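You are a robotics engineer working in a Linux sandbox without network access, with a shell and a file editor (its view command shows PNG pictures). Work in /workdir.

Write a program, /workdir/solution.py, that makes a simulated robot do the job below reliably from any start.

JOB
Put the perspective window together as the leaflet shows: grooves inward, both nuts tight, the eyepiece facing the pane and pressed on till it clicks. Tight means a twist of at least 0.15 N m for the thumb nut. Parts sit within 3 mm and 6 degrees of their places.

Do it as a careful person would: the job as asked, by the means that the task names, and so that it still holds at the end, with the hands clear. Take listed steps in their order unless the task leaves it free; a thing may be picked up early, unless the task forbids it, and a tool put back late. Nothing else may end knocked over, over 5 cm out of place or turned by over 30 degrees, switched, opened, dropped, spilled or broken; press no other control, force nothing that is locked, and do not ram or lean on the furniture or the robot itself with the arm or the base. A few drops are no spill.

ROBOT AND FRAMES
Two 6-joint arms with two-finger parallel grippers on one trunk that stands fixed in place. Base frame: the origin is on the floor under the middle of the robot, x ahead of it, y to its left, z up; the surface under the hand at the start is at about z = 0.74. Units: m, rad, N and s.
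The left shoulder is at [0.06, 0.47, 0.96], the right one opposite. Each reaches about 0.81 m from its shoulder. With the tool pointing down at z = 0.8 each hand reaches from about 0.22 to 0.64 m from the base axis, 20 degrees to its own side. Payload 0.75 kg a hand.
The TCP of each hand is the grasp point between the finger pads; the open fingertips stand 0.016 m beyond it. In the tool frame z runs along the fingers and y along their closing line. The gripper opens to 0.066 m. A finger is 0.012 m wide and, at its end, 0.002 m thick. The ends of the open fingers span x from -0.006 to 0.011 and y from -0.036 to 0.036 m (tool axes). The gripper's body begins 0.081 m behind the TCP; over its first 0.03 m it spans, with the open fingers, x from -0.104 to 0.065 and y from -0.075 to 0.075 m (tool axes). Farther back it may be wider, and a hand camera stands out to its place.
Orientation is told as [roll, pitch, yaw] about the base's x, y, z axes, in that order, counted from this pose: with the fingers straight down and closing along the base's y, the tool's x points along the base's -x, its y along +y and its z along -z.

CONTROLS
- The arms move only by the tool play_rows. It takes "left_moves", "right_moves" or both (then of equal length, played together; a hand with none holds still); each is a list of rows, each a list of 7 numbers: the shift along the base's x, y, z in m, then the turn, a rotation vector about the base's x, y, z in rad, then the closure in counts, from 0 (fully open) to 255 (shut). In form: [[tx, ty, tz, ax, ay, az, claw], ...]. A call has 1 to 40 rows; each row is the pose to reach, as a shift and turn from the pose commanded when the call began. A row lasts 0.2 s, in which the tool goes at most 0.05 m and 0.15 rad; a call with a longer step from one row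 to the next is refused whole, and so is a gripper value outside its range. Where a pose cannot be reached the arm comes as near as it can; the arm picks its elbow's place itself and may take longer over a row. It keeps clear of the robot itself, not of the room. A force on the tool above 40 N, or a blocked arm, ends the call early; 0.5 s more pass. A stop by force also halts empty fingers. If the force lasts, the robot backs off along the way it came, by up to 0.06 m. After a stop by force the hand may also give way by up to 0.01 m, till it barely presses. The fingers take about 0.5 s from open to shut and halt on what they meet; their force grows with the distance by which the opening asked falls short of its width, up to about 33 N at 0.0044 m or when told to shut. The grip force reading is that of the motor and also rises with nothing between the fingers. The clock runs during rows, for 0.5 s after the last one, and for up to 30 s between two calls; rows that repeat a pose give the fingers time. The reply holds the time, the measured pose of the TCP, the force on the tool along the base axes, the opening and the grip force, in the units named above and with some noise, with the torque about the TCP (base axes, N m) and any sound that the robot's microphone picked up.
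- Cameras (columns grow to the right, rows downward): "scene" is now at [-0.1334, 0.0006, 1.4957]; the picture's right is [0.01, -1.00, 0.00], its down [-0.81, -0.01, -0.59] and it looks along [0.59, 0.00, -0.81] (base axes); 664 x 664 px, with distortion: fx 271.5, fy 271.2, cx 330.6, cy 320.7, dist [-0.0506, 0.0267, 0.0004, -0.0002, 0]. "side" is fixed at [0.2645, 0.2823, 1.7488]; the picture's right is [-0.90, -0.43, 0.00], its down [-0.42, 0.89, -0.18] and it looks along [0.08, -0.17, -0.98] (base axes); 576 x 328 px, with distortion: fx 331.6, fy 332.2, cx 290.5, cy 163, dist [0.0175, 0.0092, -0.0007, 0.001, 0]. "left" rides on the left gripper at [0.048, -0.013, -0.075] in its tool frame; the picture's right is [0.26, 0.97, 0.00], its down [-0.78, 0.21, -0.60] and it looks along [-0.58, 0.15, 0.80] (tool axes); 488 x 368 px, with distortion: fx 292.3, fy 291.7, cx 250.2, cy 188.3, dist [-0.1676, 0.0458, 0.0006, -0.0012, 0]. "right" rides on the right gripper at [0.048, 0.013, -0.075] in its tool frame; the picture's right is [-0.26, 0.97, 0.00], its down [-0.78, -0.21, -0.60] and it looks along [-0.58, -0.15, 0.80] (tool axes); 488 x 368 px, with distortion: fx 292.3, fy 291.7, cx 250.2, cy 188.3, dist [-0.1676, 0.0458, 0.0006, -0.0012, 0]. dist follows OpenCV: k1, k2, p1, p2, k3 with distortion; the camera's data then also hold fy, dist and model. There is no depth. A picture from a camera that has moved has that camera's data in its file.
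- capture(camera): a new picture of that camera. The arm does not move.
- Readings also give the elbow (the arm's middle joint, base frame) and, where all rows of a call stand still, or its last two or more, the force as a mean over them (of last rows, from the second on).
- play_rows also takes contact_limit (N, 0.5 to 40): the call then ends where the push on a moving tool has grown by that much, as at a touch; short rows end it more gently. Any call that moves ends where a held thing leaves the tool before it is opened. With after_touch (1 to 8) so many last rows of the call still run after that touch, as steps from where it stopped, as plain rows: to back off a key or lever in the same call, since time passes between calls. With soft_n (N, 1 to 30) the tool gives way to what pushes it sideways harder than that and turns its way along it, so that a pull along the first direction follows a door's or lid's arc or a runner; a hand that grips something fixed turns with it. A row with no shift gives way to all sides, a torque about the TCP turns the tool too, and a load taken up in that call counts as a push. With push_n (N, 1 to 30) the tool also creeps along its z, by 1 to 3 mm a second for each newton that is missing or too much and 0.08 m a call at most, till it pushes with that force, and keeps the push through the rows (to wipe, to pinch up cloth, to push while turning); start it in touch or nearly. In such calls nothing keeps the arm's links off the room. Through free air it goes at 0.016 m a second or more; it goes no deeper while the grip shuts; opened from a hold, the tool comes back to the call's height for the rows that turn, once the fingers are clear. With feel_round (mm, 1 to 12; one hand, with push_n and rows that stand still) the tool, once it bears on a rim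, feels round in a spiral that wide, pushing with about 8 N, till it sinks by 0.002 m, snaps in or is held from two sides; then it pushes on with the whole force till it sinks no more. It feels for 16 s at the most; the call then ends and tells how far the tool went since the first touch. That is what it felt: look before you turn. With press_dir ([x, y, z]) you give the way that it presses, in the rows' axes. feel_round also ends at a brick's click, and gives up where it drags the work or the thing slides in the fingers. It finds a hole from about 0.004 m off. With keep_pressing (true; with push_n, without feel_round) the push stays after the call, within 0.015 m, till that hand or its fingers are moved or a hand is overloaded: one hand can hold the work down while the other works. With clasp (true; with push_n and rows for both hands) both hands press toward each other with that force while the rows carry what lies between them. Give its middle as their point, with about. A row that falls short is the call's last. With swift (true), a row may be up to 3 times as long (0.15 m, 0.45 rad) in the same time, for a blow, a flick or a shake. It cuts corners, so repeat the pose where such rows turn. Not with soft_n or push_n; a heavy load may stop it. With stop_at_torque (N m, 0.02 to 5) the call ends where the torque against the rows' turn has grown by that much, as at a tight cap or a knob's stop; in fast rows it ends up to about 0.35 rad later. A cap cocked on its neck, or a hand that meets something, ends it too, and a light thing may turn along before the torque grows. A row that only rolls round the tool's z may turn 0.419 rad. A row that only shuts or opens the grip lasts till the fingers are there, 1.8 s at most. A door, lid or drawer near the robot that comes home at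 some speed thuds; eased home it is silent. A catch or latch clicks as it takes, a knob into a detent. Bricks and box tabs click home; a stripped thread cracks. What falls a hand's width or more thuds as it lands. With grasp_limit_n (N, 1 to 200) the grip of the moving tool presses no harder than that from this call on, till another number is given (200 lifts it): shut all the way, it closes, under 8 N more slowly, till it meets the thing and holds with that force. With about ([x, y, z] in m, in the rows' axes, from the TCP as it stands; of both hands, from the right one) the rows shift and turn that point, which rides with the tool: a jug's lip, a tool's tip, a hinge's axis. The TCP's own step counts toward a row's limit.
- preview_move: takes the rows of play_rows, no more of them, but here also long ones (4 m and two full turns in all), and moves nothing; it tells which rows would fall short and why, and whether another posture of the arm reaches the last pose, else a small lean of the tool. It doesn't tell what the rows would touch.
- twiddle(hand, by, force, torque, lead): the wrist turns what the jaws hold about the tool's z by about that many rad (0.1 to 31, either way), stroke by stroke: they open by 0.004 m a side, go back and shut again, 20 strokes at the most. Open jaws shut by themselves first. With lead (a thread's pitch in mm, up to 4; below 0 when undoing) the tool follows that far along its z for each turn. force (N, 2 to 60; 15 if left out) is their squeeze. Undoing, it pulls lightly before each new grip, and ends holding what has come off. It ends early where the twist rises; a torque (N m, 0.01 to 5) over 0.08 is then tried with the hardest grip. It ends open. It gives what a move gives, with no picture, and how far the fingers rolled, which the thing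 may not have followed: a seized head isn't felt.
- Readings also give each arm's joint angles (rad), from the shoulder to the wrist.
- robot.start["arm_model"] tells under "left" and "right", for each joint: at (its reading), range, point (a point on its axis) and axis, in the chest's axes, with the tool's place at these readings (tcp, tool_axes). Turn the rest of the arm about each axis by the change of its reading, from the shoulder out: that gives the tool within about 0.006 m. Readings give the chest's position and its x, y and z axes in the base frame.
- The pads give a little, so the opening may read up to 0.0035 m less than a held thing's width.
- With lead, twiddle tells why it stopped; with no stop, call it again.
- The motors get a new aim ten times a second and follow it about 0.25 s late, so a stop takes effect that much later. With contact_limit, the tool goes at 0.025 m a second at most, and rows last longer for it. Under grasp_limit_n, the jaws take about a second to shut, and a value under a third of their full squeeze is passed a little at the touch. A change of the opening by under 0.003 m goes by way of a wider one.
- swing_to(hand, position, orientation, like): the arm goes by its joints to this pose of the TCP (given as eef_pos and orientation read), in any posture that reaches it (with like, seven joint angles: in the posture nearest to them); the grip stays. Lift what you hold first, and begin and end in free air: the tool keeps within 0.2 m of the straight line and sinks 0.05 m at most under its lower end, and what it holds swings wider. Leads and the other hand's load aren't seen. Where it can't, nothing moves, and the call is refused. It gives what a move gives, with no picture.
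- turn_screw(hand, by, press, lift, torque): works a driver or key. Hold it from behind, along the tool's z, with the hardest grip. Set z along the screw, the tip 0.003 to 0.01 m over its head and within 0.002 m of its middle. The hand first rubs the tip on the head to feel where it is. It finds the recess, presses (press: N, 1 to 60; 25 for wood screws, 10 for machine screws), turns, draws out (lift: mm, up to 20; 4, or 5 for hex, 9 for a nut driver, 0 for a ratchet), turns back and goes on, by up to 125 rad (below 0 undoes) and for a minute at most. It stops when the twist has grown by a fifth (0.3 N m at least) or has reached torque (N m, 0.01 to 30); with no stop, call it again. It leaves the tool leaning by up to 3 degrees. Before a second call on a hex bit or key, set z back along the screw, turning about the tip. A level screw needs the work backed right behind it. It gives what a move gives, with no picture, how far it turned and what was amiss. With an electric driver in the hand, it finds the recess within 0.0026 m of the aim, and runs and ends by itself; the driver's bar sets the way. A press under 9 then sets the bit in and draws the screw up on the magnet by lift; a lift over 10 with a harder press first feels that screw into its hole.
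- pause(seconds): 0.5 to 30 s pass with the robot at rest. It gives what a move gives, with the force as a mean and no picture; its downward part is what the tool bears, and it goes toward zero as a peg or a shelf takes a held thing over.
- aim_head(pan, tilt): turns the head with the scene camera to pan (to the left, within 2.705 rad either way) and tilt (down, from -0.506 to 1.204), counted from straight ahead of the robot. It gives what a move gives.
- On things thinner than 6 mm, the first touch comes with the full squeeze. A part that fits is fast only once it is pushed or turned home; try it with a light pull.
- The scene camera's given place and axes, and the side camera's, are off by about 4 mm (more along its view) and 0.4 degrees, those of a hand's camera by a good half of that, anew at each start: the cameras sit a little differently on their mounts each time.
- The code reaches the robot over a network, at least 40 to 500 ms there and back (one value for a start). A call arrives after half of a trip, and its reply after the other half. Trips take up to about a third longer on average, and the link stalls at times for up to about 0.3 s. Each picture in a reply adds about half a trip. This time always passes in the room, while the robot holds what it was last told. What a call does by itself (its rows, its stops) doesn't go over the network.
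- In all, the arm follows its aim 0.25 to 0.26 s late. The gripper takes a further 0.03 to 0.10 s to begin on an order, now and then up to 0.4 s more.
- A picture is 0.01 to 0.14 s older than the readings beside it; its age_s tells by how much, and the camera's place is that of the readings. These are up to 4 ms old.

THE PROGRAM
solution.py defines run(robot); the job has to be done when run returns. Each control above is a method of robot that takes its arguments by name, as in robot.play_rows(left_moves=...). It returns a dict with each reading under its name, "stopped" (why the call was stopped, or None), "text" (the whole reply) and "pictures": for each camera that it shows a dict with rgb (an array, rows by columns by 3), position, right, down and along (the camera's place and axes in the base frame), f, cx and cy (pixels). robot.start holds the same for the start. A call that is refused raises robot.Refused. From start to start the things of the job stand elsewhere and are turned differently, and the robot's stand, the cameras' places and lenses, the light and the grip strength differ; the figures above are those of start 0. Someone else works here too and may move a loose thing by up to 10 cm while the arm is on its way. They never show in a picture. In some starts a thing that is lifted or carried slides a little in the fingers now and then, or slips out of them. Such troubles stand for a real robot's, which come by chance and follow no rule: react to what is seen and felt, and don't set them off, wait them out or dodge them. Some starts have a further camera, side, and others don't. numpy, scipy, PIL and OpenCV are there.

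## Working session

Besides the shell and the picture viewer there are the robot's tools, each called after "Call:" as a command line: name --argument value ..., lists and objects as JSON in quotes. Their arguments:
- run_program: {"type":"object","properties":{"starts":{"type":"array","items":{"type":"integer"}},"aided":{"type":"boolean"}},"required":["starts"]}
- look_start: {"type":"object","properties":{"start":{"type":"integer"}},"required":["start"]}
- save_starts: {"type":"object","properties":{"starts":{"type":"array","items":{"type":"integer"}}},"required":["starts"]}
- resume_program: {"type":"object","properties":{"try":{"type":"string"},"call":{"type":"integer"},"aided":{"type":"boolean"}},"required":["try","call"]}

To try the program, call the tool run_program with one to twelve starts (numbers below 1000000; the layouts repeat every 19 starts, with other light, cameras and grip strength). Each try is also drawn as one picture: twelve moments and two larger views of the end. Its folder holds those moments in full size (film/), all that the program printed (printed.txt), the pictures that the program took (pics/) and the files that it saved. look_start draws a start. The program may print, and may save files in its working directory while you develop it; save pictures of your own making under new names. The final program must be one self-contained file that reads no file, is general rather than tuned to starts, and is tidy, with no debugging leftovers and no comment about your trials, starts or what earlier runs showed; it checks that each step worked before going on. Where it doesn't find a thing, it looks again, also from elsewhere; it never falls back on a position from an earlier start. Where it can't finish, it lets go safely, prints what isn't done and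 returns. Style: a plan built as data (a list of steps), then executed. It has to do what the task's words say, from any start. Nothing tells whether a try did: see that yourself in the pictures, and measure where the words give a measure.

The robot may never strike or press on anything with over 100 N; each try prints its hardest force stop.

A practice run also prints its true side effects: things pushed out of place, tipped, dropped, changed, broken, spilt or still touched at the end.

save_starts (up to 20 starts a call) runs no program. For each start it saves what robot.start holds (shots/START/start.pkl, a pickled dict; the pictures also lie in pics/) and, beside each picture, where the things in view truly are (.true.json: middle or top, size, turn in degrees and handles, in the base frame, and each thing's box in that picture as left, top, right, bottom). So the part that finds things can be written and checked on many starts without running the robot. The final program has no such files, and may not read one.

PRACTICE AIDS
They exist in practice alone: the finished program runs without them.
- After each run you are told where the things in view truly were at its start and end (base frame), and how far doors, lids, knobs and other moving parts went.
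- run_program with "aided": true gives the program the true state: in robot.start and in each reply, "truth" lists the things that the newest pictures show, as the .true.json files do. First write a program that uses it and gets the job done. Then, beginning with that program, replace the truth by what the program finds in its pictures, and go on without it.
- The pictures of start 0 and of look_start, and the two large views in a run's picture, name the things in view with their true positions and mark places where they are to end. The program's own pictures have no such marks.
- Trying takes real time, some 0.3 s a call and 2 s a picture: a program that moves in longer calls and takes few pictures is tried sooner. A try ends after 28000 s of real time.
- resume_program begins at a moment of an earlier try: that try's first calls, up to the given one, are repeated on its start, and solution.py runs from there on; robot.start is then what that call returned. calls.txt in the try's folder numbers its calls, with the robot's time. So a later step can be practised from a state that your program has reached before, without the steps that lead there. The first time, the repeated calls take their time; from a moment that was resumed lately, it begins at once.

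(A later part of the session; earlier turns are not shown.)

Call:
run_program --starts '[200,201,202,203,204,205,206,207,208,209,210,211]'

```text
start 200: the program ran to its end; ended at 2058 s after 943 calls; force stops 0; side effects: none; picture: runs/045_start200/film.png
truly, at the start (base frame, m): window base middle [0.499, -0.075, 0.751], turned -89.0 degrees; grooved upright middle [0.463, 0.264, 0.825], turned 153.0 degrees; grooved upright middle [0.437, 0.215, 0.825], turned 153.0 degrees; grid pane middle [0.576, -0.312, 0.805], turned -66.0 degrees; top rail middle [0.365, -0.338, 0.759], turned -52.0 degrees; sight post middle [0.323, -0.102, 0.769], turned 48.0 degrees; thumb nut middle [0.334, 0.36, 0.747], turned 107.0 degrees; thumb nut middle [0.446, 0.34, 0.747], turned 35.0 degrees; eyepiece middle [0.545, 0.08, 0.76], turned 47.0 degrees; upright holder middle [0.437, 0.215, 0.751], turned -117.0 degrees; rail rest middle [0.365, -0.338, 0.747], turned -52.0 degrees
truly, at the end (base frame, m): window base middle [0.549, -0.042, 0.819], turned 90.0 degrees; grooved upright middle [0.478, 0.033, 0.762], turned -90.0 degrees; grooved upright middle [0.479, -0.118, 0.762], turned 90.0 degrees; grid pane middle [0.482, -0.042, 0.762], turned 90.0 degrees; top rail middle [0.418, -0.043, 0.754], turned 90.0 degrees; sight post middle [0.487, -0.495, 0.748], turned -3.0 degrees; thumb nut middle [0.405, 0.036, 0.753], turned 103.0 degrees; thumb nut middle [0.406, -0.121, 0.753], turned 110.0 degrees; eyepiece middle [0.548, 0.148, 0.76], turned 0.0 degrees; rail rest middle [0.365, -0.338, 0.747], turned -52.0 degrees; upright holder middle [0.435, 0.217, 0.751], turned -116.0 degrees; pane holder middle [0.575, -0.313, 0.753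], turned -66.0 degrees
find the parts: the eyepiece is not where it was
set the base within reach: the left hand is held up
stand the post in the base: the post and the base are not seen well enough
stand the post in the base: cannot find the base
stand the post in the base: cannot find the base
stand the post in the base: cannot find the base
stand the post in the base: cannot find the base
stand the post in the base: cannot find the base
stand the post in the base: cannot find the base
Not done: stand the post in the base; press the eyepiece on; take the hands away.

start 201: the program ran to its end; ended at 1290 s after 522 calls; force stops 0; side effects: none; picture: runs/045_start201/film.png
truly, at the start (base frame, m): window base middle [0.446, -0.016, 0.751], turned -179.0 degrees; grooved upright middle [0.358, 0.271, 0.825], turned -167.0 degrees; grooved upright middle [0.37, 0.217, 0.825], turned -167.0 degrees; grid pane middle [0.43, -0.39, 0.805], turned -110.0 degrees; top rail middle [0.318, -0.346, 0.759], turned -97.0 degrees; sight post middle [0.627, 0.277, 0.769], turned -163.0 degrees; thumb nut middle [0.47, 0.321, 0.747], turned 121.0 degrees; thumb nut middle [0.51, 0.141, 0.747], turned -28.0 degrees; eyepiece middle [0.507, -0.146, 0.76], turned 90.0 degrees; upright holder middle [0.37, 0.217, 0.751], turned -77.0 degrees; rail rest middle [0.318, -0.346, 0.747], turned -97.0 degrees; pane holder middle [0.43, -0.39, 0.753], turned -110.0 degrees; leaflet middle [0.724, -0.1, 0.873], turned -102.0 degrees
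truly, at the end (base frame, m): window base middle [0.339, 0.001, 0.751], turned -175.0 degrees; grooved upright middle [0.268, -0.054, 0.825], turned 2.0 degrees; grooved upright middle [0.419, -0.041, 0.825], turned -178.0 degrees; grid pane middle [0.343, -0.047, 0.821], turned 5.0 degrees; top rail middle [0.344, -0.047, 0.887], turned -175.0 degrees; sight post middle [0.335, 0.052, 0.777], turned 95.0 degrees; thumb nut middle [0.265, -0.054, 0.899], turned 132.0 degrees; thumb nut middle [0.422, -0.041, 0.899], turned -100.0 degrees; eyepiece middle [0.335, 0.052, 0.816], turned 5.0 degrees; rail rest middle [0.318, -0.346, 0.747], turned -97.0 degrees; pane holder middle [0.43, -0.39, 0.753], turned -110.0 degrees; upright holder middle [0.369, 0.219, 0.751], turned -77.0 degrees
start the second nut: the nut 2 is not where it was
The perspective window is put together.

start 202: the program ran to its end; ended at 1893 s after 724 calls; force stops 0; side effects: none; picture: runs/045_start202/film.png
truly, at the start (base frame, m): window base middle [0.526, -0.01, 0.751], turned -179.0 degrees; grooved upright middle [0.308, 0.298, 0.825], turned -143.0 degrees; grooved upright middle [0.341, 0.254, 0.825], turned -143.0 degrees; grid pane middle [0.465, -0.351, 0.805], turned -62.0 degrees; top rail middle [0.334, -0.323, 0.759], turned -90.0 degrees; sight post middle [0.459, -0.132, 0.769], turned -90.0 degrees; thumb nut middle [0.351, 0.014, 0.747], turned 52.0 degrees; thumb nut middle [0.469, 0.332, 0.747], turned -21.0 degrees; eyepiece middle [0.281, -0.241, 0.76], turned -165.0 degrees; rail rest middle [0.334, -0.323, 0.747], turned -90.0 degrees; pane holder middle [0.465, -0.351, 0.753], turned -62.0 degrees; upright holder middle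 [0.341, 0.254, 0.751], turned -53.0 degrees
truly, at the end (base frame, m): window base middle [0.369, -0.052, 0.751], turned 80.0 degrees; grooved upright middle [0.336, 0.031, 0.825], turned -103.0 degrees; grooved upright middle [0.308, -0.118, 0.825], turned 77.0 degrees; grid pane middle [0.322, -0.043, 0.821], turned 80.0 degrees; top rail middle [0.321, -0.044, 0.887], turned -100.0 degrees; sight post middle [0.42, -0.061, 0.777], turned -10.0 degrees; thumb nut middle [0.307, -0.121, 0.899], turned -24.0 degrees; thumb nut middle [0.336, 0.034, 0.899], turned -130.0 degrees; eyepiece middle [0.42, -0.061, 0.816], turned -101.0 degrees; rail rest middle [0.334, -0.323, 0.747], turned -90.0 degrees; upright holder middle [0.341, 0.255, 0.751], turned -53.0 degrees; pane holder middle [0.463, -0.353, 0.753], turned -63.0 degrees
stand the post in the base: the post and the base are not seen well enough
stand the post in the base: the post and the base are not seen well enough
The perspective window is put together.

start 203: the program ran to its end; ended at 1319 s after 573 calls; force stops 0; side effects: none; picture: runs/045_start203/film.png
truly, at the start (base frame, m): window base middle [0.515, -0.078, 0.751], turned -90.0 degrees; grooved upright middle [0.552, 0.35, 0.825], turned -170.0 degrees; grooved upright middle [0.561, 0.296, 0.825], turned -170.0 degrees; grid pane middle [0.5, -0.296, 0.805], turned -85.0 degrees; top rail middle [0.332, -0.262, 0.759], turned -97.0 degrees; sight post middle [0.381, 0.149, 0.769], turned -14.0 degrees; thumb nut middle [0.441, 0.173, 0.747], turned -57.0 degrees; thumb nut middle [0.52, 0.146, 0.747], turned -81.0 degrees; eyepiece middle [0.31, 0.202, 0.76], turned 23.0 degrees; rail rest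 middle [0.332, -0.262, 0.747], turned -97.0 degrees; pane holder middle [0.5, -0.296, 0.753], turned -85.0 degrees
truly, at the end (base frame, m): window base middle [0.369, -0.001, 0.751], turned -90.0 degrees; grooved upright middle [0.417, -0.077, 0.825], turned 87.0 degrees; grooved upright middle [0.417, 0.075, 0.826], turned -93.0 degrees; grid pane middle [0.417, 0.0, 0.821], turned 90.0 degrees; top rail middle [0.417, -0.001, 0.887], turned 90.0 degrees; sight post middle [0.317, -0.001, 0.777], turned -90.0 degrees; thumb nut middle [0.417, 0.078, 0.899], turned -84.0 degrees; thumb nut middle [0.417, -0.08, 0.899], turned -121.0 degrees; eyepiece middle [0.317, -0.001, 0.816], turned -90.0 degrees; rail rest middle [0.332, -0.262, 0.747], turned -97.0 degrees; pane holder middle [0.499, -0.296, 0.753], turned -85.0 degrees; upright holder middle [0.56, 0.296, 0.751], turned -80.0 degrees
start the first nut: the nut 1 is not where it was
The perspective window is put together.

start 204: the program ran to its end; ended at 1560 s after 600 calls; force stops 0; side effects: none; picture: runs/045_start204/film.png
truly, at the start (base frame, m): window base middle [0.466, -0.087, 0.751], turned 68.0 degrees; grooved upright middle [0.512, 0.353, 0.825], turned -155.0 degrees; grooved upright middle [0.536, 0.303, 0.825], turned -155.0 degrees; grid pane middle [0.463, -0.387, 0.805], turned -98.0 degrees; top rail middle [0.343, -0.384, 0.759], turned -63.0 degrees; sight post middle [0.46, 0.143, 0.769], turned -1.0 degrees; thumb nut middle [0.354, 0.133, 0.747], turned 145.0 degrees; thumb nut middle [0.502, 0.16, 0.747], turned -121.0 degrees; eyepiece middle [0.269, -0.096, 0.76], turned -126.0 degrees; rail rest middle [0.343, -0.384, 0.747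], turned -63.0 degrees; pane holder middle [0.463, -0.387, 0.753], turned -98.0 degrees
truly, at the end (base frame, m): window base middle [0.383, -0.045, 0.751], turned 45.0 degrees; grooved upright middle [0.296, -0.065, 0.825], turned 43.0 degrees; grooved upright middle [0.403, 0.042, 0.825], turned -138.0 degrees; grid pane middle [0.35, -0.012, 0.821], turned -135.0 degrees; top rail middle [0.349, -0.011, 0.887], turned 45.0 degrees; sight post middle [0.42, -0.082, 0.777], turned -135.0 degrees; thumb nut middle [0.293, -0.067, 0.899], turned 77.0 degrees; thumb nut middle [0.406, 0.044, 0.899], turned 167.0 degrees; eyepiece middle [0.42, -0.082, 0.816], turned -135.0 degrees; rail rest middle [0.343, -0.384, 0.747], turned -63.0 degrees; pane holder middle [0.461, -0.387, 0.753], turned -98.0 degrees; upright holder middle [0.534, 0.303, 0.751], turned -65.0 degrees
start the first nut: the nut 1 is not where it was
The perspective window is put together.

start 205: the program ran to its end; ended at 1474 s after 547 calls; force stops 0; side effects: none; picture: runs/045_start205/film.png
truly, at the start (base frame, m): window base middle [0.485, -0.068, 0.751], turned 36.0 degrees; grooved upright middle [0.417, 0.356, 0.825], turned 171.0 degrees; grooved upright middle [0.408, 0.301, 0.825], turned 171.0 degrees; grid pane middle [0.471, -0.338, 0.805], turned -56.0 degrees; top rail middle [0.344, -0.301, 0.759], turned -89.0 degrees; sight post middle [0.293, 0.262, 0.769], turned -50.0 degrees; thumb nut middle [0.511, 0.464, 0.747], turned 104.0 degrees; thumb nut middle [0.325, 0.114, 0.747], turned -117.0 degrees; eyepiece middle [0.292, -0.116, 0.76], turned 173.0 degrees; upright holder middle [0.408, 0.301, 0.751], turned -99.0 degrees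; rail rest middle [0.344, -0.301, 0.747], turned -89.0 degrees; pane holder middle [0.471, -0.338, 0.753], turned -56.0 degrees; leaflet middle [0.778, 0.034, 0.873], turned -100.0 degrees
truly, at the end (base frame, m): window base middle [0.372, 0.027, 0.751], turned 55.0 degrees; grooved upright middle [0.289, -0.007, 0.825], turned 53.0 degrees; grooved upright middle [0.376, 0.117, 0.825], turned -128.0 degrees; grid pane middle [0.332, 0.054, 0.821], turned 55.0 degrees; top rail middle [0.332, 0.054, 0.887], turned 55.0 degrees; sight post middle [0.414, -0.003, 0.777], turned -125.0 degrees; thumb nut middle [0.287, -0.01, 0.899], turned -36.0 degrees; thumb nut middle [0.378, 0.119, 0.899], turned -154.0 degrees; eyepiece middle [0.414, -0.003, 0.816], turned 54.0 degrees; rail rest middle [0.344, -0.301, 0.747], turned -89.0 degrees; upright holder middle [0.408, 0.302, 0.751], turned -98.0 degrees; pane holder middle [0.47, -0.339, 0.753], turned -57.0 degrees
set the base within reach: the nut 1 is not where it was
The perspective window is put together.

start 206: the program ran to its end; ended at 1545 s after 577 calls; force stops 0; side effects: none; picture: runs/045_start206/film.png
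truly, at the start (base frame, m): window base middle [0.466, 0.118, 0.751], turned -97.0 degrees; grooved upright middle [0.388, 0.39, 0.825], turned -154.0 degrees; grooved upright middle [0.413, 0.341, 0.825], turned -154.0 degrees; grid pane middle [0.47, -0.224, 0.805], turned -93.0 degrees; top rail middle [0.338, -0.262, 0.759], turned -103.0 degrees; sight post middle [0.294, 0.015, 0.769], turned 97.0 degrees; thumb nut middle [0.225, -0.078, 0.747], turned 64.0 degrees; thumb nut middle [0.256, 0.108, 0.747], turned -130.0 degrees; eyepiece middle [0.338, 0.002, 0.76], turned -149.0 degrees; upright holder middle [0.413, 0.341, 0.751], turned -64.0 degrees; rail rest middle [0.338, -0.262, 0.747], turned -103.0 degrees; pane holder middle [0.47, -0.224, 0.753], turned -93.0 degrees; leaflet middle [0.745, 0.021, 0.873], turned -103.0 degrees
truly, at the end (base frame, m): window base middle [0.382, 0.029, 0.751], turned -110.0 degrees; grooved upright middle [0.401, -0.059, 0.825], turned 67.0 degrees; grooved upright middle [0.453, 0.084, 0.825], turned -112.0 degrees; grid pane middle [0.427, 0.013, 0.821], turned 70.0 degrees; top rail middle [0.427, 0.013, 0.887], turned 71.0 degrees; sight post middle [0.333, 0.047, 0.777], turned -111.0 degrees; thumb nut middle [0.4, -0.062, 0.899], turned -68.0 degrees; thumb nut middle [0.454, 0.086, 0.899], turned -101.0 degrees; eyepiece middle [0.333, 0.047, 0.816], turned -110.0 degrees; upright holder middle [0.411, 0.342, 0.751], turned -63.0 degrees; rail rest middle [0.338, -0.262, 0.747], turned -103.0 degrees; pane holder middle [0.469, -0.225, 0.753], turned -94.0 degrees
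set the base within reach: the base is not where it was
The perspective window is put together.

start 207: the program ran to its end; ended at 1377 s after 581 calls; force stops 0; side effects: none; picture: runs/045_start207/film.png
truly, at the start (base frame, m): window base middle [0.492, -0.102, 0.751], turned -78.0 degrees; grooved upright middle [0.526, 0.249, 0.825], turned 164.0 degrees; grooved upright middle [0.511, 0.196, 0.825], turned 164.0 degrees; grid pane middle [0.503, -0.494, 0.805], turned -90.0 degrees; top rail middle [0.318, -0.421, 0.759], turned -55.0 degrees; sight post middle [0.391, 0.29, 0.769], turned 178.0 degrees; thumb nut middle [0.411, 0.168, 0.747], turned -117.0 degrees; thumb nut middle [0.361, -0.13, 0.747], turned 8.0 degrees; eyepiece middle [0.356, -0.008, 0.76], turned 161.0 degrees; upright holder middle [0.511, 0.196, 0.751], turned -106.0 degrees; rail rest middle [0.318, -0.421, 0.747], turned -55.0 degrees; pane holder middle [0.503, -0.494, 0.753], turned -90.0 degrees
truly, at the end (base frame, m): window base middle [0.312, -0.005, 0.751], turned -91.0 degrees; grooved upright middle [0.358, -0.082, 0.825], turned 86.0 degrees; grooved upright middle [0.362, 0.069, 0.825], turned -94.0 degrees; grid pane middle [0.36, -0.007, 0.821], turned -91.0 degrees; top rail middle [0.36, -0.007, 0.887], turned -91.0 degrees; sight post middle [0.26, -0.005, 0.777], turned 88.0 degrees; thumb nut middle [0.362, 0.072, 0.899], turned 175.0 degrees; thumb nut middle [0.358, -0.085, 0.899], turned 30.0 degrees; eyepiece middle [0.26, -0.005, 0.816], turned 89.0 degrees; rail rest middle [0.318, -0.421, 0.747], turned -55.0 degrees; pane holder middle [0.501, -0.494, 0.753], turned -90.0 degrees; upright holder middle [0.509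, 0.197, 0.751], turned -105.0 degrees
slide the pane down the grooves: the pane does not go home
The perspective window is put together.

start 208: the program ran to its end; ended at 1261 s after 510 calls; force stops 0; side effects: none; picture: runs/045_start208/film.png
truly, at the start (base frame, m): window base middle [0.523, -0.036, 0.751], turned 79.0 degrees; grooved upright middle [0.452, 0.348, 0.825], turned 167.0 degrees; grooved upright middle [0.44, 0.294, 0.825], turned 167.0 degrees; grid pane middle [0.492, -0.369, 0.805], turned -102.0 degrees; top rail middle [0.369, -0.387, 0.759], turned -96.0 degrees; sight post middle [0.288, 0.319, 0.769], turned -42.0 degrees; thumb nut middle [0.351, 0.195, 0.747], turned 149.0 degrees; thumb nut middle [0.283, 0.05, 0.747], turned -22.0 degrees; eyepiece middle [0.367, -0.058, 0.76], turned 69.0 degrees; rail rest middle [0.369, -0.387, 0.747], turned -96.0 degrees; pane holder middle [0.492, -0.369, 0.753], turned -102.0 degrees; upright holder middle [0.44, 0.294, 0.751], turned -103.0 degrees
truly, at the end (base frame, m): window base middle [0.382, -0.046, 0.751], turned 57.0 degrees; grooved upright middle [0.3, -0.084, 0.825], turned 55.0 degrees; grooved upright middle [0.383, 0.043, 0.825], turned -126.0 degrees; grid pane middle [0.341, -0.021, 0.821], turned -123.0 degrees; top rail middle [0.342, -0.02, 0.887], turned -123.0 degrees; sight post middle [0.425, -0.075, 0.777], turned -122.0 degrees; thumb nut middle [0.385, 0.046, 0.899], turned 64.0 degrees; thumb nut middle [0.299, -0.086, 0.899], turned -96.0 degrees; eyepiece middle [0.425, -0.075, 0.816], turned 57.0 degrees; rail rest middle [0.369, -0.387, 0.747], turned -96.0 degrees; upright holder middle [0.437, 0.295, 0.751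], turned -102.0 degrees; pane holder middle [0.489, -0.369, 0.753], turned -102.0 degrees
set the base within reach: the base is not where it was
The perspective window is put together.

start 209: the program ran to its end; ended at 1553 s after 598 calls; force stops 0; side effects: none; picture: runs/045_start209/film.png
truly, at the start (base frame, m): window base middle [0.512, 0.025, 0.751], turned 81.0 degrees; grooved upright middle [0.352, 0.388, 0.825], turned -166.0 degrees; grooved upright middle [0.365, 0.334, 0.825], turned -166.0 degrees; grid pane middle [0.422, -0.218, 0.805], turned -86.0 degrees; top rail middle [0.308, -0.163, 0.759], turned -106.0 degrees; sight post middle [0.377, 0.026, 0.769], turned 35.0 degrees; thumb nut middle [0.3, 0.059, 0.747], turned -164.0 degrees; thumb nut middle [0.539, 0.322, 0.747], turned -161.0 degrees; eyepiece middle [0.508, -0.125, 0.76], turned 60.0 degrees; rail rest middle [0.308, -0.163, 0.747], turned -106.0 degrees; upright holder middle [0.365, 0.334, 0.751], turned -76.0 degrees; pane holder middle [0.422, -0.218, 0.753], turned -86.0 degrees
truly, at the end (base frame, m): window base middle [0.438, 0.036, 0.751], turned 106.0 degrees; grooved upright middle [0.37, 0.096, 0.825], turned -77.0 degrees; grooved upright middle [0.413, -0.05, 0.825], turned 104.0 degrees; grid pane middle [0.392, 0.023, 0.821], turned -74.0 degrees; top rail middle [0.391, 0.022, 0.887], turned 106.0 degrees; sight post middle [0.488, 0.051, 0.777], turned 107.0 degrees; thumb nut middle [0.414, -0.053, 0.899], turned 127.0 degrees; thumb nut middle [0.37, 0.099, 0.899], turned 83.0 degrees; eyepiece middle [0.488, 0.051, 0.816], turned 107.0 degrees; upright holder middle [0.365, 0.335, 0.751], turned -76.0 degrees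; pane holder middle [0.421, -0.218, 0.753], turned -86.0 degrees; rail rest middle [0.308, -0.163, 0.747], turned -106.0 degrees
start the second nut: the nut 2 is not where it was
The perspective window is put together.

start 210: the program ran to its end; ended at 1401 s after 611 calls; force stops 0; side effects: none; picture: runs/045_start210/film.png
truly, at the start (base frame, m): window base middle [0.484, -0.031, 0.751], turned 68.0 degrees; grooved upright middle [0.513, 0.292, 0.825], turned 174.0 degrees; grooved upright middle [0.507, 0.238, 0.825], turned 174.0 degrees; grid pane middle [0.429, -0.33, 0.805], turned -101.0 degrees; top rail middle [0.29, -0.38, 0.759], turned -74.0 degrees; sight post middle [0.543, 0.358, 0.769], turned 42.0 degrees; thumb nut middle [0.281, -0.034, 0.747], turned 148.0 degrees; thumb nut middle [0.33, 0.323, 0.747], turned 114.0 degrees; eyepiece middle [0.324, 0.14, 0.76], turned -144.0 degrees; upright holder middle [0.507, 0.238, 0.751], turned -96.0 degrees; pane holder middle [0.429, -0.33, 0.753], turned -101.0 degrees; rail rest middle [0.29, -0.38, 0.747], turned -74.0 degrees
truly, at the end (base frame, m): window base middle [0.414, 0.025, 0.751], turned 99.0 degrees; grooved upright middle [0.355, 0.093, 0.825], turned -84.0 degrees; grooved upright middle [0.379, -0.057, 0.826], turned 97.0 degrees; grid pane middle [0.367, 0.018, 0.821], turned 99.0 degrees; top rail middle [0.366, 0.018, 0.887], turned 99.0 degrees; sight post middle [0.466, 0.033, 0.777], turned 9.0 degrees; thumb nut middle [0.379, -0.06, 0.899], turned 76.0 degrees; thumb nut middle [0.355, 0.096, 0.899], turned 20.0 degrees; eyepiece middle [0.466, 0.033, 0.816], turned 98.0 degrees; rail rest middle [0.29, -0.38, 0.747],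 turned -74.0 degrees; pane holder middle [0.428, -0.33, 0.753], turned -101.0 degrees; upright holder middle [0.507, 0.238, 0.751], turned -96.0 degrees
The perspective window is put together.

start 211: the program ran to its end; ended at 1142 s after 494 calls; force stops 0; side effects: none; picture: runs/045_start211/film.png
truly, at the start (base frame, m): window base middle [0.525, -0.036, 0.751], turned -21.0 degrees; grooved upright middle [0.59, 0.43, 0.825], turned 160.0 degrees; grooved upright middle [0.571, 0.378, 0.825], turned 160.0 degrees; grid pane middle [0.529, -0.282, 0.805], turned -107.0 degrees; top rail middle [0.406, -0.32, 0.759], turned -88.0 degrees; sight post middle [0.519, 0.215, 0.769], turned -138.0 degrees; thumb nut middle [0.434, 0.442, 0.747], turned 61.0 degrees; thumb nut middle [0.607, 0.117, 0.747], turned -176.0 degrees; eyepiece middle [0.348, -0.145, 0.76], turned -109.0 degrees; rail rest middle [0.406, -0.32, 0.747], turned -88.0 degrees; pane holder middle [0.529, -0.282, 0.753], turned -107.0 degrees; upright holder middle [0.571, 0.378, 0.751], turned -110.0 degrees
truly, at the end (base frame, m): window base middle [0.416, 0.06, 0.751], turned 90.0 degrees; grooved upright middle [0.367, 0.136, 0.825], turned -93.0 degrees; grooved upright middle [0.368, -0.016, 0.825], turned 88.0 degrees; grid pane middle [0.368, 0.06, 0.821], turned 91.0 degrees; top rail middle [0.368, 0.06, 0.887], turned -89.0 degrees; sight post middle [0.468, 0.06, 0.777], turned -90.0 degrees; thumb nut middle [0.368, -0.019, 0.899], turned 14.0 degrees; thumb nut middle [0.368, 0.139, 0.899], turned 98.0 degrees; eyepiece middle [0.468, 0.06, 0.816], turned -89.0 degrees; rail rest middle [0.406, -0.32, 0.747], turned -88.0 degrees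; pane holder middle [0.528, -0.282, 0.753], turned -107.0 degrees; upright holder middle [0.569, 0.379, 0.751], turned -110.0 degrees
The perspective window is put together.
```

View /workdir/runs/045_start200/film.png

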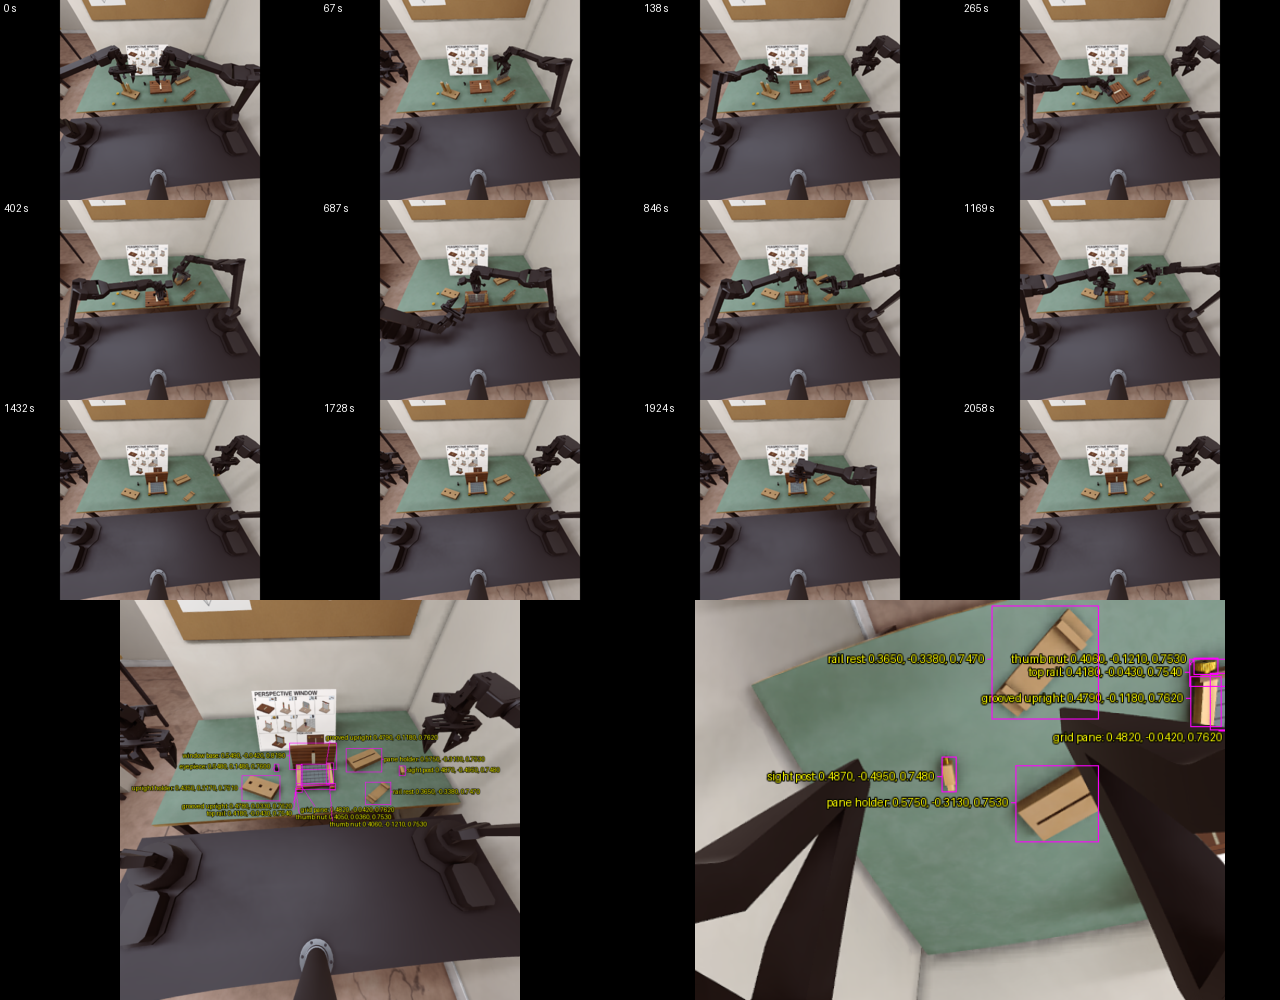

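```bash
cd /workdir && cp -r src bak/src_045 && cp solution.py bak/solution_045.py; ls runs/045_start200 runs/045_start200/film; ls runs/045_start200/pics | wc -l; head -5 runs/045_start200/calls.txt | cut -c1-300; wc -l runs/045_start200/calls.txt; cat runs/045_start200/printed.txt | head -30
```

```text
runs/045_start200:
calls.txt
film
film.png
pics
printed.txt
solution.py

runs/045_start200/film:
00_0s.png
01_67s.png
02_138s.png
03_265s.png
04_402s.png
05_687s.png
06_846s.png
07_1169s.png
08_1432s.png
09_1728s.png
10_1924s.png
11_2058s.png
576
1 1.2 s swing_to
2 1.9 s swing_to
3 4.1 s play_rows
4 6.7 s play_rows
5 6.8 s capture
943 runs/045_start200/calls.txt
find the parts: the eyepiece is not where it was
set the base within reach: the left hand is held up
stand the post in the base: the post and the base are not seen well enough
stand the post in the base: cannot find the base
stand the post in the base: cannot find the base
stand the post in the base: cannot find the base
stand the post in the base: cannot find the base
stand the post in the base: cannot find the base
stand the post in the base: cannot find the base
Not done: stand the post in the base; press the eyepiece on; take the hands away.
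```

```bash
cd /workdir && awk '$2>1230 && $2<1440' runs/045_start200/calls.txt | tr '\n' ';' | cut -c1-5000; echo; ls runs/045_start200/pics | head -8; cat dev/see.py
```

```text
533 1232.4 s play_rows;534 1233.8 s play_rows;535 1234.6 s swing_to;536 1236.1 s play_rows;537 1245.7 s play_rows;538 1246.5 s swing_to;539 1247.9 s play_rows;540 1251.3 s play_rows;541 1252.6 s play_rows;542 1253.4 s swing_to;543 1255.0 s play_rows;544 1264.9 s play_rows;545 1265.7 s swing_to;546 1267.1 s play_rows;547 1270.4 s play_rows;548 1271.8 s play_rows;549 1272.6 s swing_to;550 1274.1 s play_rows;551 1283.7 s play_rows;552 1284.5 s swing_to;553 1286.7 s play_rows;554 1290.0 s play_rows;555 1292.4 s play_rows;556 1293.7 s play_rows;557 1294.5 s swing_to;558 1296.1 s play_rows;559 1303.4 s play_rows;560 1304.1 s swing_to;561 1305.9 s play_rows;562 1308.1 s play_rows;563 1314.7 s play_rows;564 1314.8 s capture;565 1315.3 s capture;566 1317.2 s play_rows;567 1318.6 s play_rows;568 1319.4 s swing_to;569 1320.9 s play_rows;570 1325.9 s play_rows;571 1326.6 s swing_to;572 1328.4 s play_rows;573 1330.6 s play_rows;574 1330.7 s capture;575 1334.3 s play_rows;576 1338.2 s play_rows;577 1339.0 s swing_to;578 1339.1 s capture;579 1349.4 s play_rows;580 1349.4 s capture;581 1352.6 s play_rows;582 1354.9 s play_rows;583 1356.5 s play_rows;584 1358.6 s play_rows;585 1358.7 s capture;586 1365.2 s play_rows;587 1365.3 s capture;588 1369.9 s play_rows;589 1369.9 s capture;590 1372.2 s play_rows;591 1374.6 s play_rows;592 1375.3 s swing_to;593 1377.7 s play_rows;594 1380.1 s play_rows;595 1382.4 s play_rows;596 1384.8 s play_rows;597 1384.8 s capture;598 1385.2 s capture;599 1387.8 s play_rows;600 1389.3 s play_rows;601 1390.9 s play_rows;602 1392.5 s play_rows;603 1394.3 s play_rows;604 1395.8 s play_rows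;605 1397.4 s play_rows;606 1399.0 s play_rows;607 1400.6 s play_rows;608 1402.1 s play_rows;609 1404.9 s play_rows;610 1405.0 s capture;611 1405.5 s capture;612 1408.3 s play_rows;613 1408.3 s capture;614 1410.8 s play_rows;615 1410.9 s capture;616 1413.6 s play_rows;617 1413.7 s capture;618 1416.4 s play_rows;619 1416.5 s capture;620 1418.3 s swing_to;621 1419.4 s play_rows;622 1420.4 s play_rows;623 1421.2 s swing_to;624 1425.6 s play_rows;625 1429.0 s play_rows;626 1432.1 s play_rows;627 1432.2 s capture;628 1437.3 s play_rows;629 1437.3 s capture;

000_left.json
000_left.png
000_right.json
000_right.png
000_scene.json
000_scene.png
000_side.json
000_side.png
import pickle,sys
from solution import *
from builtins import print
from dev.off import tile,ortho
def loadlog(run): return pickle.load(open(f'/workdir/runs/{run}/log.pkl','rb'))
def view(e):
    p=dict(e['pic']); p['rgb']=cv2.imdecode(p['rgb'],1); return View(e['cam'],p)
def overlay(e,names=None,sc=2,crop=None,rot=False,dots=True,pad=25):
    v=view(e); im=cv2.resize(v.rgb[...,::-1],None,fx=sc,fy=sc,interpolation=cv2.INTER_CUBIC).copy(); box=None
    for n,f in e['res'].items():
        if names and n not in names: continue
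        P,_=v.outline(SHAPES[n.rstrip(' 12')],f['pose'],()); U=(v.pixels(apply(f['pose'],P))+.5)*sc-.5
        if n==crop and len(U): box=(U.min(0)-pad*sc).clip(0).astype(int),(U.max(0)+pad*sc).astype(int)
        for u in U[::2] if dots else (): cv2.circle(im,(int(round(u[0]*8)),int(round(u[1]*8))),6,(255,0,255) if f['fit']>.45 else (0,0,255),-1,cv2.LINE_AA,3)
    if box is not None: im=im[box[0][1]:box[1][1],box[0][0]:box[1][0]]
    return np.ascontiguousarray(im[::-1,::-1]) if rot else im
if __name__=='__main__':
    L=loadlog(sys.argv[1])
    if len(sys.argv)==2:
        for i,e in enumerate(L): print(i,e['t'],e['cam'],' '.join(f"{n}:{f['fit']:.2f}/{f['surprise']:.0f}" for n,f in e['res'].items() if f['count']>25))
    else:
        ims=[overlay(L[int(i)],sc=float(sys.argv[3]),rot=L[int(i)]['cam'] in SIDES) for i in sys.argv[4:]]
        for im,i in zip(ims,sys.argv[4:]): cv2.putText(im,f"{i} {L[int(i)]['cam']} {L[int(i)]['t']}",(3,14),0,.5,(0,255,255),1)
        tile(ims,int(sys.argv[2]))
```

```bash
cd /workdir && cat src/07_arm.py src/06_world.py
```

```text
# ---------------------------------------------------------------- moving

STICTION = np.array([0.0055, 0.014, 0.006, 0.003, 0.004, 0.007])
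STIFFNESS = np.array([45.0, 210.0, 225.0, 14.0, 40.0, 12.0])
DITHER = (0, -1.5, 1.25, -1.0, 0.75, -0.5, 0.25, 0, 0)  # the first and widest swing goes upward
FREE = np.zeros(3)


class Arm:
    """Drives one arm to true poses, against the sag, give and friction of its joints."""

    def __init__(self, job, side):
        self.job, self.side, self.world = job, side, job.world
        self.claw, self.aim, self.trim = 0, None, np.zeros(6)
        self.adrift = True  # the pose last commanded is known only roughly

    @property
    def joints(self):
        return self.world.readings[self.side] + self.world.offsets(self.side)

    @property
    def tool(self):
        return self.world.where(self.side)

    @property
    def width(self):
        return self.world.widths[self.side]

    def sag(self, q):
        elbow, wrist, tool, _ = chain(self.side, q)
        levers = np.diff([SHOULDER[self.side], elbow, wrist, tool[:3, 3]], axis=0) @ [np.cos(q[0]), np.sin(q[0]), 0]
        return np.array([0, levers @ [0.055, 0.027, 0.015], levers @ [0, 0.036, 0.015], 0, levers[2] * 0.015, 0])

    def aim_for(self, q):
        return q - self.world.offsets(self.side) - self.sag(q) + self.trim

    def give(self, q, force, point):
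        """How far the joints must be led for a point of the tool to push with a force."""
        lever = apply(forward(self.side, q), point)
        return joint_twists(self.side, q).T @ np.r_[force, np.cross(lever, force)] / STIFFNESS

    def relax(self):
        """Commands the pose in which the arm is, so that the command is known and nothing is pushed."""
        job, self.aim = self.job, self.aim_for(self.joints)
        m = forward(self.side, self.aim)
        angles = Rotation.from_matrix(m[:3, :3] @ FINGERS_DOWN).as_euler('xyz')
        try:
            job.call('swing_to', hand=self.side, position=m[:3, 3].tolist(), orientation=angles.tolist(),
                     like=list(job.reply[self.side + '_joint angles']))
            self.adrift = False
        except job.robot.Refused:
            self.adrift = True

    def rows(self, aims):
        start, self.aim, turn, rows = forward(self.side, self.aim), aims[-1], np.zeros(3), []
        for m in forward(self.side, np.array(aims)):
            short = rotvec(m[:3, :3] @ start[:3, :3].T)
            turn = min(short, short * (1 - 2 * np.pi / max(norm(short), 1e-9)), key=lambda v: norm(v - turn))
            rows.append([*map(float, m[:3, 3] - start[:3, 3]), *map(float, turn), self.claw])
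        return rows

    def roll(self, angle, step=0.4, **options):
        """Turns the last joint alone to an angle."""
        end = np.r_[self.aim[:5], angle]
        aims = np.linspace(self.aim, end, int(abs(angle - self.aim[5]) / step) + 2)[1:]
        reply = self.job.call('play_rows', **{self.side + '_moves': self.rows([*aims, end])}, **options)
        if reply['stopped']:
            self.relax()
        return reply

    def play(self, aims, claw=None, **options):
        """Plays the aims as rows, one for each, or more where the step is too long for one."""
        self.claw = self.claw if claw is None else claw
        postures, last = [], self.aim
        for aim in aims:
            tools = forward(self.side, np.linspace(last, aim, 9))
            shift, turn = norm(np.diff(tools[:, :3, 3], axis=0)), norm(np.diff(tools[:, :3, :3], axis=0).reshape(8, 9))
            count = int(8 * max(shift.max() / 0.044, turn.max() / np.sqrt(2) / 0.135)) + 1
            postures += list(np.linspace(last, aim, count + 1)[1:])
            last = aim
        for first in range(0, len(postures), 40):
            reply = self.job.call('play_rows', **{self.side + '_moves': self.rows(postures[first:first + 40])}, **options)
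            if reply['stopped'] or abs(self.aim_for(self.joints) - self.aim).max() > 0.25:
                self.relax()
                break
        return reply

    def lead(self, legs, point=(0, 0, 0), force=FREE):
        """Aims for legs of (tool pose, force, rows): each joint is led by its friction and by what the force takes."""
        last, q = self.tool, self.joints
        ahead, aims = self.aim - self.aim_for(q) - self.give(q, force, point), []
        for target, push, count in legs:
            for share in np.arange(1, count + 1) / count:
                before, q = q, solve(self.side, blend(last, target, share))
                if slack(q) < -0.12:
                    raise Trouble('a move is out of reach')
                ahead = np.clip(ahead + 4 * (q - before), -STICTION, STICTION)
                aims.append(self.aim_for(q) + ahead + self.give(q, force + (push - force) * share, point))
            last, force = target, push
        return aims

    def work(self, legs, point=(0, 0, 0), force=FREE, **options):
        aims = self.lead(legs, point, force)
        return self.play(aims + aims[-1:], **options)

    def glide(self, target, step=0.01, **options):
        way = between(self.tool, target)
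        return self.work([(target, FREE, int(max(norm(way[:3]), 0.2 * norm(way[3:])) / step) + 2)], **options)

    def rise(self, height):
        heights = np.linspace(0, height, int(height / 0.005) + 3)[1:]
        return self.work([(forward(self.side, self.lifted(self.joints, h, -0.1)), FREE, 1) for h in heights])

    def miss(self, target, point):
        """How far a point of the tool is from where it should be; its height counts for less."""
        return norm((apply(self.tool, point) - apply(target, point)) * (1, 1, 0.6))

    def settle(self, target, within=0.001, point=(0, 0, 0), tries=5, till=lambda: False):
        """Shakes the friction out of the joints, and corrects till the point of the tool is where it should be."""
        q = solve(self.side, target)
        for attempt in range(tries):
            self.play([self.aim_for(q) + k * STICTION for k in DITHER])
            miss = self.miss(target, point)
            if miss < within * (1 + attempt / tries) or till():
                break
            if miss > 0.01:
                self.relax()
                raise Trouble('the %s hand is held up' % self.side)
            if miss > 0.003 and attempt == 0:
                self.relax()
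                continue
            trim = (self.trim + 0.4 * (q - self.joints)).clip(-0.04, 0.04)
            self.trim = trim / max(1, norm(between(target, forward(self.side, q + trim))[:3]) / 0.007)

    def lifted(self, q, height, least=0.0):
        """A posture with the tool higher up, drawn in toward the shoulder as far as reach asks."""
        tool = raised(forward(self.side, q), height)
        inward = np.array([-np.cos(q[0]), -np.sin(q[0]), 0])
        options = solve(self.side, np.array([pose(inward * d) @ tool for d in np.arange(0, 0.2, 0.01)]))
        return options[np.argmax(slack(options) > least)]

    def route(self, goal, width=None, detours=100, slope=0.2):
        """Postures that lead to the goal without touching anything, with any load kept over the table; or None."""
        world, start = self.world, self.joints
        load, obstacles = world.load(self.side), world.obstacles()
        ends = forward(self.side, [start, goal])[:, :3, 3]
        room = world.clearance(self.side, [start, goal], width, load, obstacles)

        def free(a, b):
            postures = np.linspace(a, b, int(abs(a - b) @ [0.55, 0.55, 0.4, 0.25, 0.25, 0.1] / 0.02) + 2)
            places = forward(self.side, postures)[:, :3, 3]
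            if load and inset(self.job.table, places).min() < min(0.04, inset(self.job.table, ends).min() - 0.01):
                return False
            need = np.minimum((room - 0.004 + slope * cdist(places, ends)).min(1), 0.04 if load else 0.025)
            return slack(b) > -0.1 and (world.clearance(self.side, postures, width, load, obstacles) > need).all()

        if free(start, goal):
            return [goal]
        heights = (0.03, 0.06, 0.1, 0.15, 0.2)
        outs = [start] + [q for q in (self.lifted(start, h) for h in heights) if free(start, q)]
        ins = [goal] + [q for q in (self.lifted(goal, h) for h in heights) if free(goal, q)]
        for i, j in sorted(itertools.product(range(len(outs)), range(len(ins))), key=sum)[1:]:
            if free(outs[i], ins[j]):
                return [outs[i], ins[j], goal]
        rng = np.random.default_rng(0)
        for _ in range(detours):
            a, b = outs[rng.integers(len(outs))], ins[rng.integers(len(ins))]
            via = a + (b - a) * rng.random(6) + rng.normal((0, -0.45, 0.1, 0, 0, 0), (0.2, 0.3, 0.3, 0.1, 0.3, 0.3))
            via = via.clip(JOINT_LOW, JOINT_HIGH)
            if free(a, via) and free(via, b):
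                return [a, via, b, goal]
        return None

    def travel(self, target, claw=0, tail=DITHER):
        """Goes to a pose by a free way. An empty hand opens wide, unless it is told otherwise."""
        goal, claw = solve(self.side, target), 255 if self.world.carried(self.side) else claw
        width = max(self.width, OPEN * (1 - claw / 255))
        route = slack(goal) > -0.05 and (self.route(goal, width) or self.route(goal, width, slope=0.04))
        if not route:
            raise Trouble('no free way for the %s arm' % self.side)
        self.trim *= 0.5
        aims = [self.aim_for(q) for q in route]
        reply = self.play(aims + [aims[-1] + k * STICTION for k in tail], claw)
        if reply['stopped']:
            raise Trouble('the %s arm was stopped: %s' % (self.side, reply['stopped']))
        if self.adrift:
            self.relax()

    def grip(self, claw, **options):
        return self.play([self.aim] * 3, claw, **options)


# ---------------------------------------------------------------- what is known

SMALL = 0.02
SIDE_ROOM = 0.62  # a wall may stand this near to either side
JOINT_ERROR = np.array([0.018, 0.012, 0.016, 0.035, 0.04, 0.045])
JOINT_DRIFT = np.array([0.0004, 0.0006, 0.0008, 0.001, 0.001, 0.001])  # as the arm moves by one rad


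class Thing:
    """A part or fixture. It rides on its parent: None (the room), a hand's name or another thing."""

    def __init__(self, name):
        self.name, self.kind = name, name.rstrip(' 12')
        self.shape = SHAPES[self.kind]
        self.core = self.shape.core(80)
        self.small = norm(self.core[:, :2]).max() < SMALL and self.kind != 'upright'
        self.parent, self.anchor, self.found = None, np.eye(4), False
        self.vague = False  # found by its colour, with its turn still unknown


class World:
    """Kalman filter over joint offsets, camera mounts and the poses of things."""

    def __init__(self, things):
        self.things = {name: Thing(name) for name in things}
        keys = ['left', 'right', 'left lens', 'right lens', 'scene lens', 'shake', *self.things]
        self.slot = {key: slice(6 * i, 6 * i + 6) for i, key in enumerate(keys)}
        self.x, self.cov = np.zeros(6 * len(keys)), np.zeros((6 * len(keys),) * 2)
        self.readings, self.widths, self.mounts = {}, {}, {}
        for side in SIDES:
            self.forget(side, JOINT_ERROR)
            self.forget(side + ' lens', (0.0018, 0.0018, 0.003, 0.004, 0.004, 0.004))
        self.forget('scene lens', (0.004, 0.004, 0.008, 0.007, 0.007, 0.007))

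    def forget(self, key, sigma):
        s = self.slot[key]
        self.x[s] = self.cov[s, :] = self.cov[:, s] = 0
        self.loosen(key, sigma)

    def loosen(self, key, sigma):
        s = self.slot[key]
        self.cov[s, s] += np.diag(np.square(sigma))

    def unsettle(self, name, about, sigma):
        """A thing may have shifted and turned by sigma, in the axes and about the origin of a pose in the room."""
        s, lever = self.slot[name], adjoint(inv(self.where(name)) @ about)
        self.cov[s, s] += lever @ np.diag(np.square(sigma)) @ lever.T

    def offsets(self, side):
        return self.x[self.slot[side]]

    def frame(self, key):
        """Pose of a hand or thing in the room, and its twist per unit of each unknown."""
        if key is None:
            return np.eye(4), np.zeros((6, len(self.x)))
        if key in SIDES:
            q = self.readings[key] + self.offsets(key)
            jac = np.zeros((6, len(self.x)))
            jac[:, self.slot[key]] = joint_twists(key, q)
            return forward(key, q), jac
        thing = self.things[key]
        return self.extend(*self.frame(thing.parent), thing.anchor, key)

    def extend(self, m, jac, anchor, key):
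        m = m @ anchor @ nudge(self.x[self.slot[key]])
        jac[:, self.slot[key]] += adjoint(m)
        return m, jac

    def root(self, name):
        parent = self.things[name].parent
        return self.root(parent) if parent in self.things else name

    def known(self):
        return [t for t in self.things.values() if self.things[self.root(t.name)].found]

    def unfound(self):
        return [t.name for t in self.things.values() if t.parent is None and not t.found]

    def missing(self):
        """The things that are not found but needed, which an emptied holder is not."""
        laden = {t.parent for t in self.things.values()}
        return [name for name in self.unfound() if name in laden or not name.endswith(('holder', 'rest'))]

    def lose(self, name):
        self.things[name].parent, self.things[name].found = None, False

    def where(self, key):
        return self.frame(key)[0]

    def eye(self, view):
        if view.camera in SIDES:
            lens = self.extend(*self.frame(view.camera), self.mounts[view.camera], view.camera + ' lens')
        else:
            lens = self.extend(*self.frame(None), view.given, 'scene lens')
        return self.extend(*lens, np.eye(4), 'shake')

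    def mount(self, side):
        return self.mounts[side] @ nudge(self.x[self.slot[side + ' lens']])

    @staticmethod
    def relative(a, b):
        return inv(a[0]) @ b[0], adjoint(inv(b[0])) @ (b[1] - a[1])

    def doubt(self, a, b):
        """Standard deviations of b's pose relative to a, in b's axes."""
        jac = self.relative(self.frame(a), self.frame(b))[1]
        return np.sqrt(np.diag(jac @ self.cov @ jac.T))

    def put(self, name, parent, m, sigma):
        """Starts afresh with a thing at pose m on its parent."""
        thing = self.things[name]
        thing.parent, thing.anchor, thing.found = parent, m, True
        self.forget(name, sigma)

    def hand_over(self, name, parent):
        """The thing stays where it is but rides on another parent from now on."""
        m, jac = self.relative(self.frame(parent), self.frame(name))
        s, change = self.slot[name], np.eye(len(self.x))
        change[s] = jac
        self.cov = change @ self.cov @ change.T
        self.things[name].parent, self.things[name].anchor, self.x[s] = parent, m, 0

    def fuse(self, model, measured, info, pull=0.0):
        """Takes in a measured relative pose; model() gives the predicted one and its rates."""
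        before = self.x.copy()
        for _ in range(3):
            m, jac = model()
            gain = self.cov @ jac.T @ np.linalg.inv(np.eye(6) + info @ jac @ self.cov @ jac.T)
            self.x = before + gain @ (pull + info @ (between(m, measured) + jac @ (self.x - before)))
        self.cov = self.cov - gain @ info @ jac @ self.cov
        self.cov = (self.cov + self.cov.T) / 2

    def constrain(self, parent, name, m, sigma):
        """Takes in that a thing lies at m from its parent, as far as sigma says."""
        self.fuse(lambda: self.relative(self.frame(parent), self.frame(name)), m, np.diag(1 / np.square(sigma)))

    def blockers(self, view, but=None, things=True):
        back = inv(self.eye(view)[0])
        found = [(t.shape, back @ self.where(t.name), -0.0002) for t in self.known() if things and t.name != but]
        for side in SIDES:
            tool = back @ self.where(side)
            found += [(shape, tool @ m, 0.001) for shape, m in hand_shapes(self.widths[side], side != view.camera)]
        return found

    def in_sight(self, view):
        """For each known thing, the share of it that a picture shows past the hands."""
        back, hands = inv(self.eye(view)[0]), self.blockers(view, things=False)
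        return {t: view.shows(apply(back @ self.where(t.name), t.core), hands).mean() for t in self.known() if t.kind != 'leaflet'}

    def match(self, view, name, turn=np.eye(4)):
        m, jac = self.relative(self.eye(view), self.frame(name))
        jac = adjoint(inv(turn)) @ jac
        cov = jac @ self.cov @ jac.T + np.diag([1e-9] * 3 + [1e-7] * 3)
        return view.locate(self.things[name].shape, m @ turn, cov, self.blockers(view, name))

    def turn(self, name, turn):
        """Takes a thing's frame to be turned, and keeps what is known about its place."""
        thing, s, change = self.things[name], self.slot[name], np.eye(len(self.x))
        thing.anchor, self.x[s], change[s, s] = thing.anchor @ nudge(self.x[s]) @ turn, 0, adjoint(inv(turn))
        self.cov = change @ self.cov @ change.T

    def accept(self, view, name, found):
        self.fuse(lambda: self.relative(self.eye(view), self.frame(name)), found['pose'], found['info'], found['pull'])

    def foresee(self, view, q, name, against):
        """The variances of a thing's pose against another after a picture from the posture q."""
        side, now = view.camera, self.readings[view.camera]
        wanted = self.relative(self.frame(against), self.frame(name))[1]
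        self.readings[side], cov, keys = q - self.offsets(side), self.cov.copy(), {name, against} & set(self.things)
        for key in keys:
            cov[self.slot[key], self.slot[key]] += np.diag([0.002] * 3 + [0.02] * 3) ** 2
        for key in keys:
            m, jac = self.relative(self.eye(view), self.frame(key))
            points, normals = view.outline(self.things[key].shape, m, self.blockers(view, key), 3)
            if len(points) > 10:
                rows = np.einsum('ni,nij->nj', normals[:, :2], view.rates(m, points)[1])
                info = rows.T @ rows / (0.25 + len(rows) / 120)
                cov = cov - cov @ jac.T @ np.linalg.solve(np.eye(6) + info @ jac @ cov @ jac.T, info @ jac @ cov)
        self.readings[side] = now
        return np.diag(wanted @ cov @ wanted.T)

    def new_picture(self):
        self.forget('shake', (0.0002, 0.0002, 0.0003, 0.001, 0.001, 0.0007))
        for name in self.things:
            self.loosen(name, (0.0001, 0.0001, 0.00003, 0.0003, 0.0003, 0.001))

    # Room to move

    def carried(self, side):
        return [t for t in self.things.values() if t.parent == side]

    def body(self, side, postures, width, load=()):
        """Centres (posture, ball, xyz) and radii of the balls that fill an arm and its load."""
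        elbow, wrist, tool, _ = chain(side, postures)
        balls = np.vstack([hand_balls(width)] + [np.c_[points, 0 * points[:, 0]] for points in load])
        hand = apply_each(tool, balls[:, :3])
        fore = np.linspace(wrist, elbow, 7, axis=1)
        return np.hstack([hand, fore]), np.r_[balls[:, 3], np.full(7, 0.045)]

    def load(self, side):
        back = inv(self.where(side))
        return [apply(back @ self.where(t.name), t.shape.skin()) for t in self.carried(side)]

    def obstacles(self, ignore=()):
        things = [t for t in self.known() if t.name not in ignore and t.parent not in SIDES]
        return [(TRUNK, np.eye(4))] + [(t.shape, self.where(t.name)) for t in things]

    def clearance(self, side, postures, width=None, load=None, obstacles=None, other=None):
        """For each posture, the least gap between the arm with its load and anything else.

        `other` holds the postures of the other arm to keep away from; its present one if left out.
        """
        width = self.widths[side] if width is None else width
        centres, radii = self.body(side, np.reshape(postures, (-1, 6)), width, self.load(side) if load is None else load)
        gaps = np.minimum(centres[..., 2] - TABLE, SIDE_ROOM - abs(centres[..., 1]))
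        low, high = centres.min((0, 1)), centres.max((0, 1))
        for shape, m in self.obstacles() if obstacles is None else obstacles:
            if norm(np.maximum(low - m[:3, 3], m[:3, 3] - high).clip(0)) < np.abs(shape.boxes).max() * 1.8 + 0.08:
                gaps = np.minimum(gaps, shape.distance(apply(inv(m), centres)))
        gaps = (gaps - radii).min(1)
        mate = MATE[side]
        for q in [self.readings[mate] + self.offsets(mate)] if other is None else other:
            theirs, sizes = self.body(mate, [q], self.widths[mate], self.load(mate))
            apart = cdist(centres.reshape(-1, 3), theirs[0]) - sizes
            gaps = np.minimum(gaps, (apart.min(1).reshape(len(centres), -1) - radii).min(1) - 0.02)
        return gaps
```

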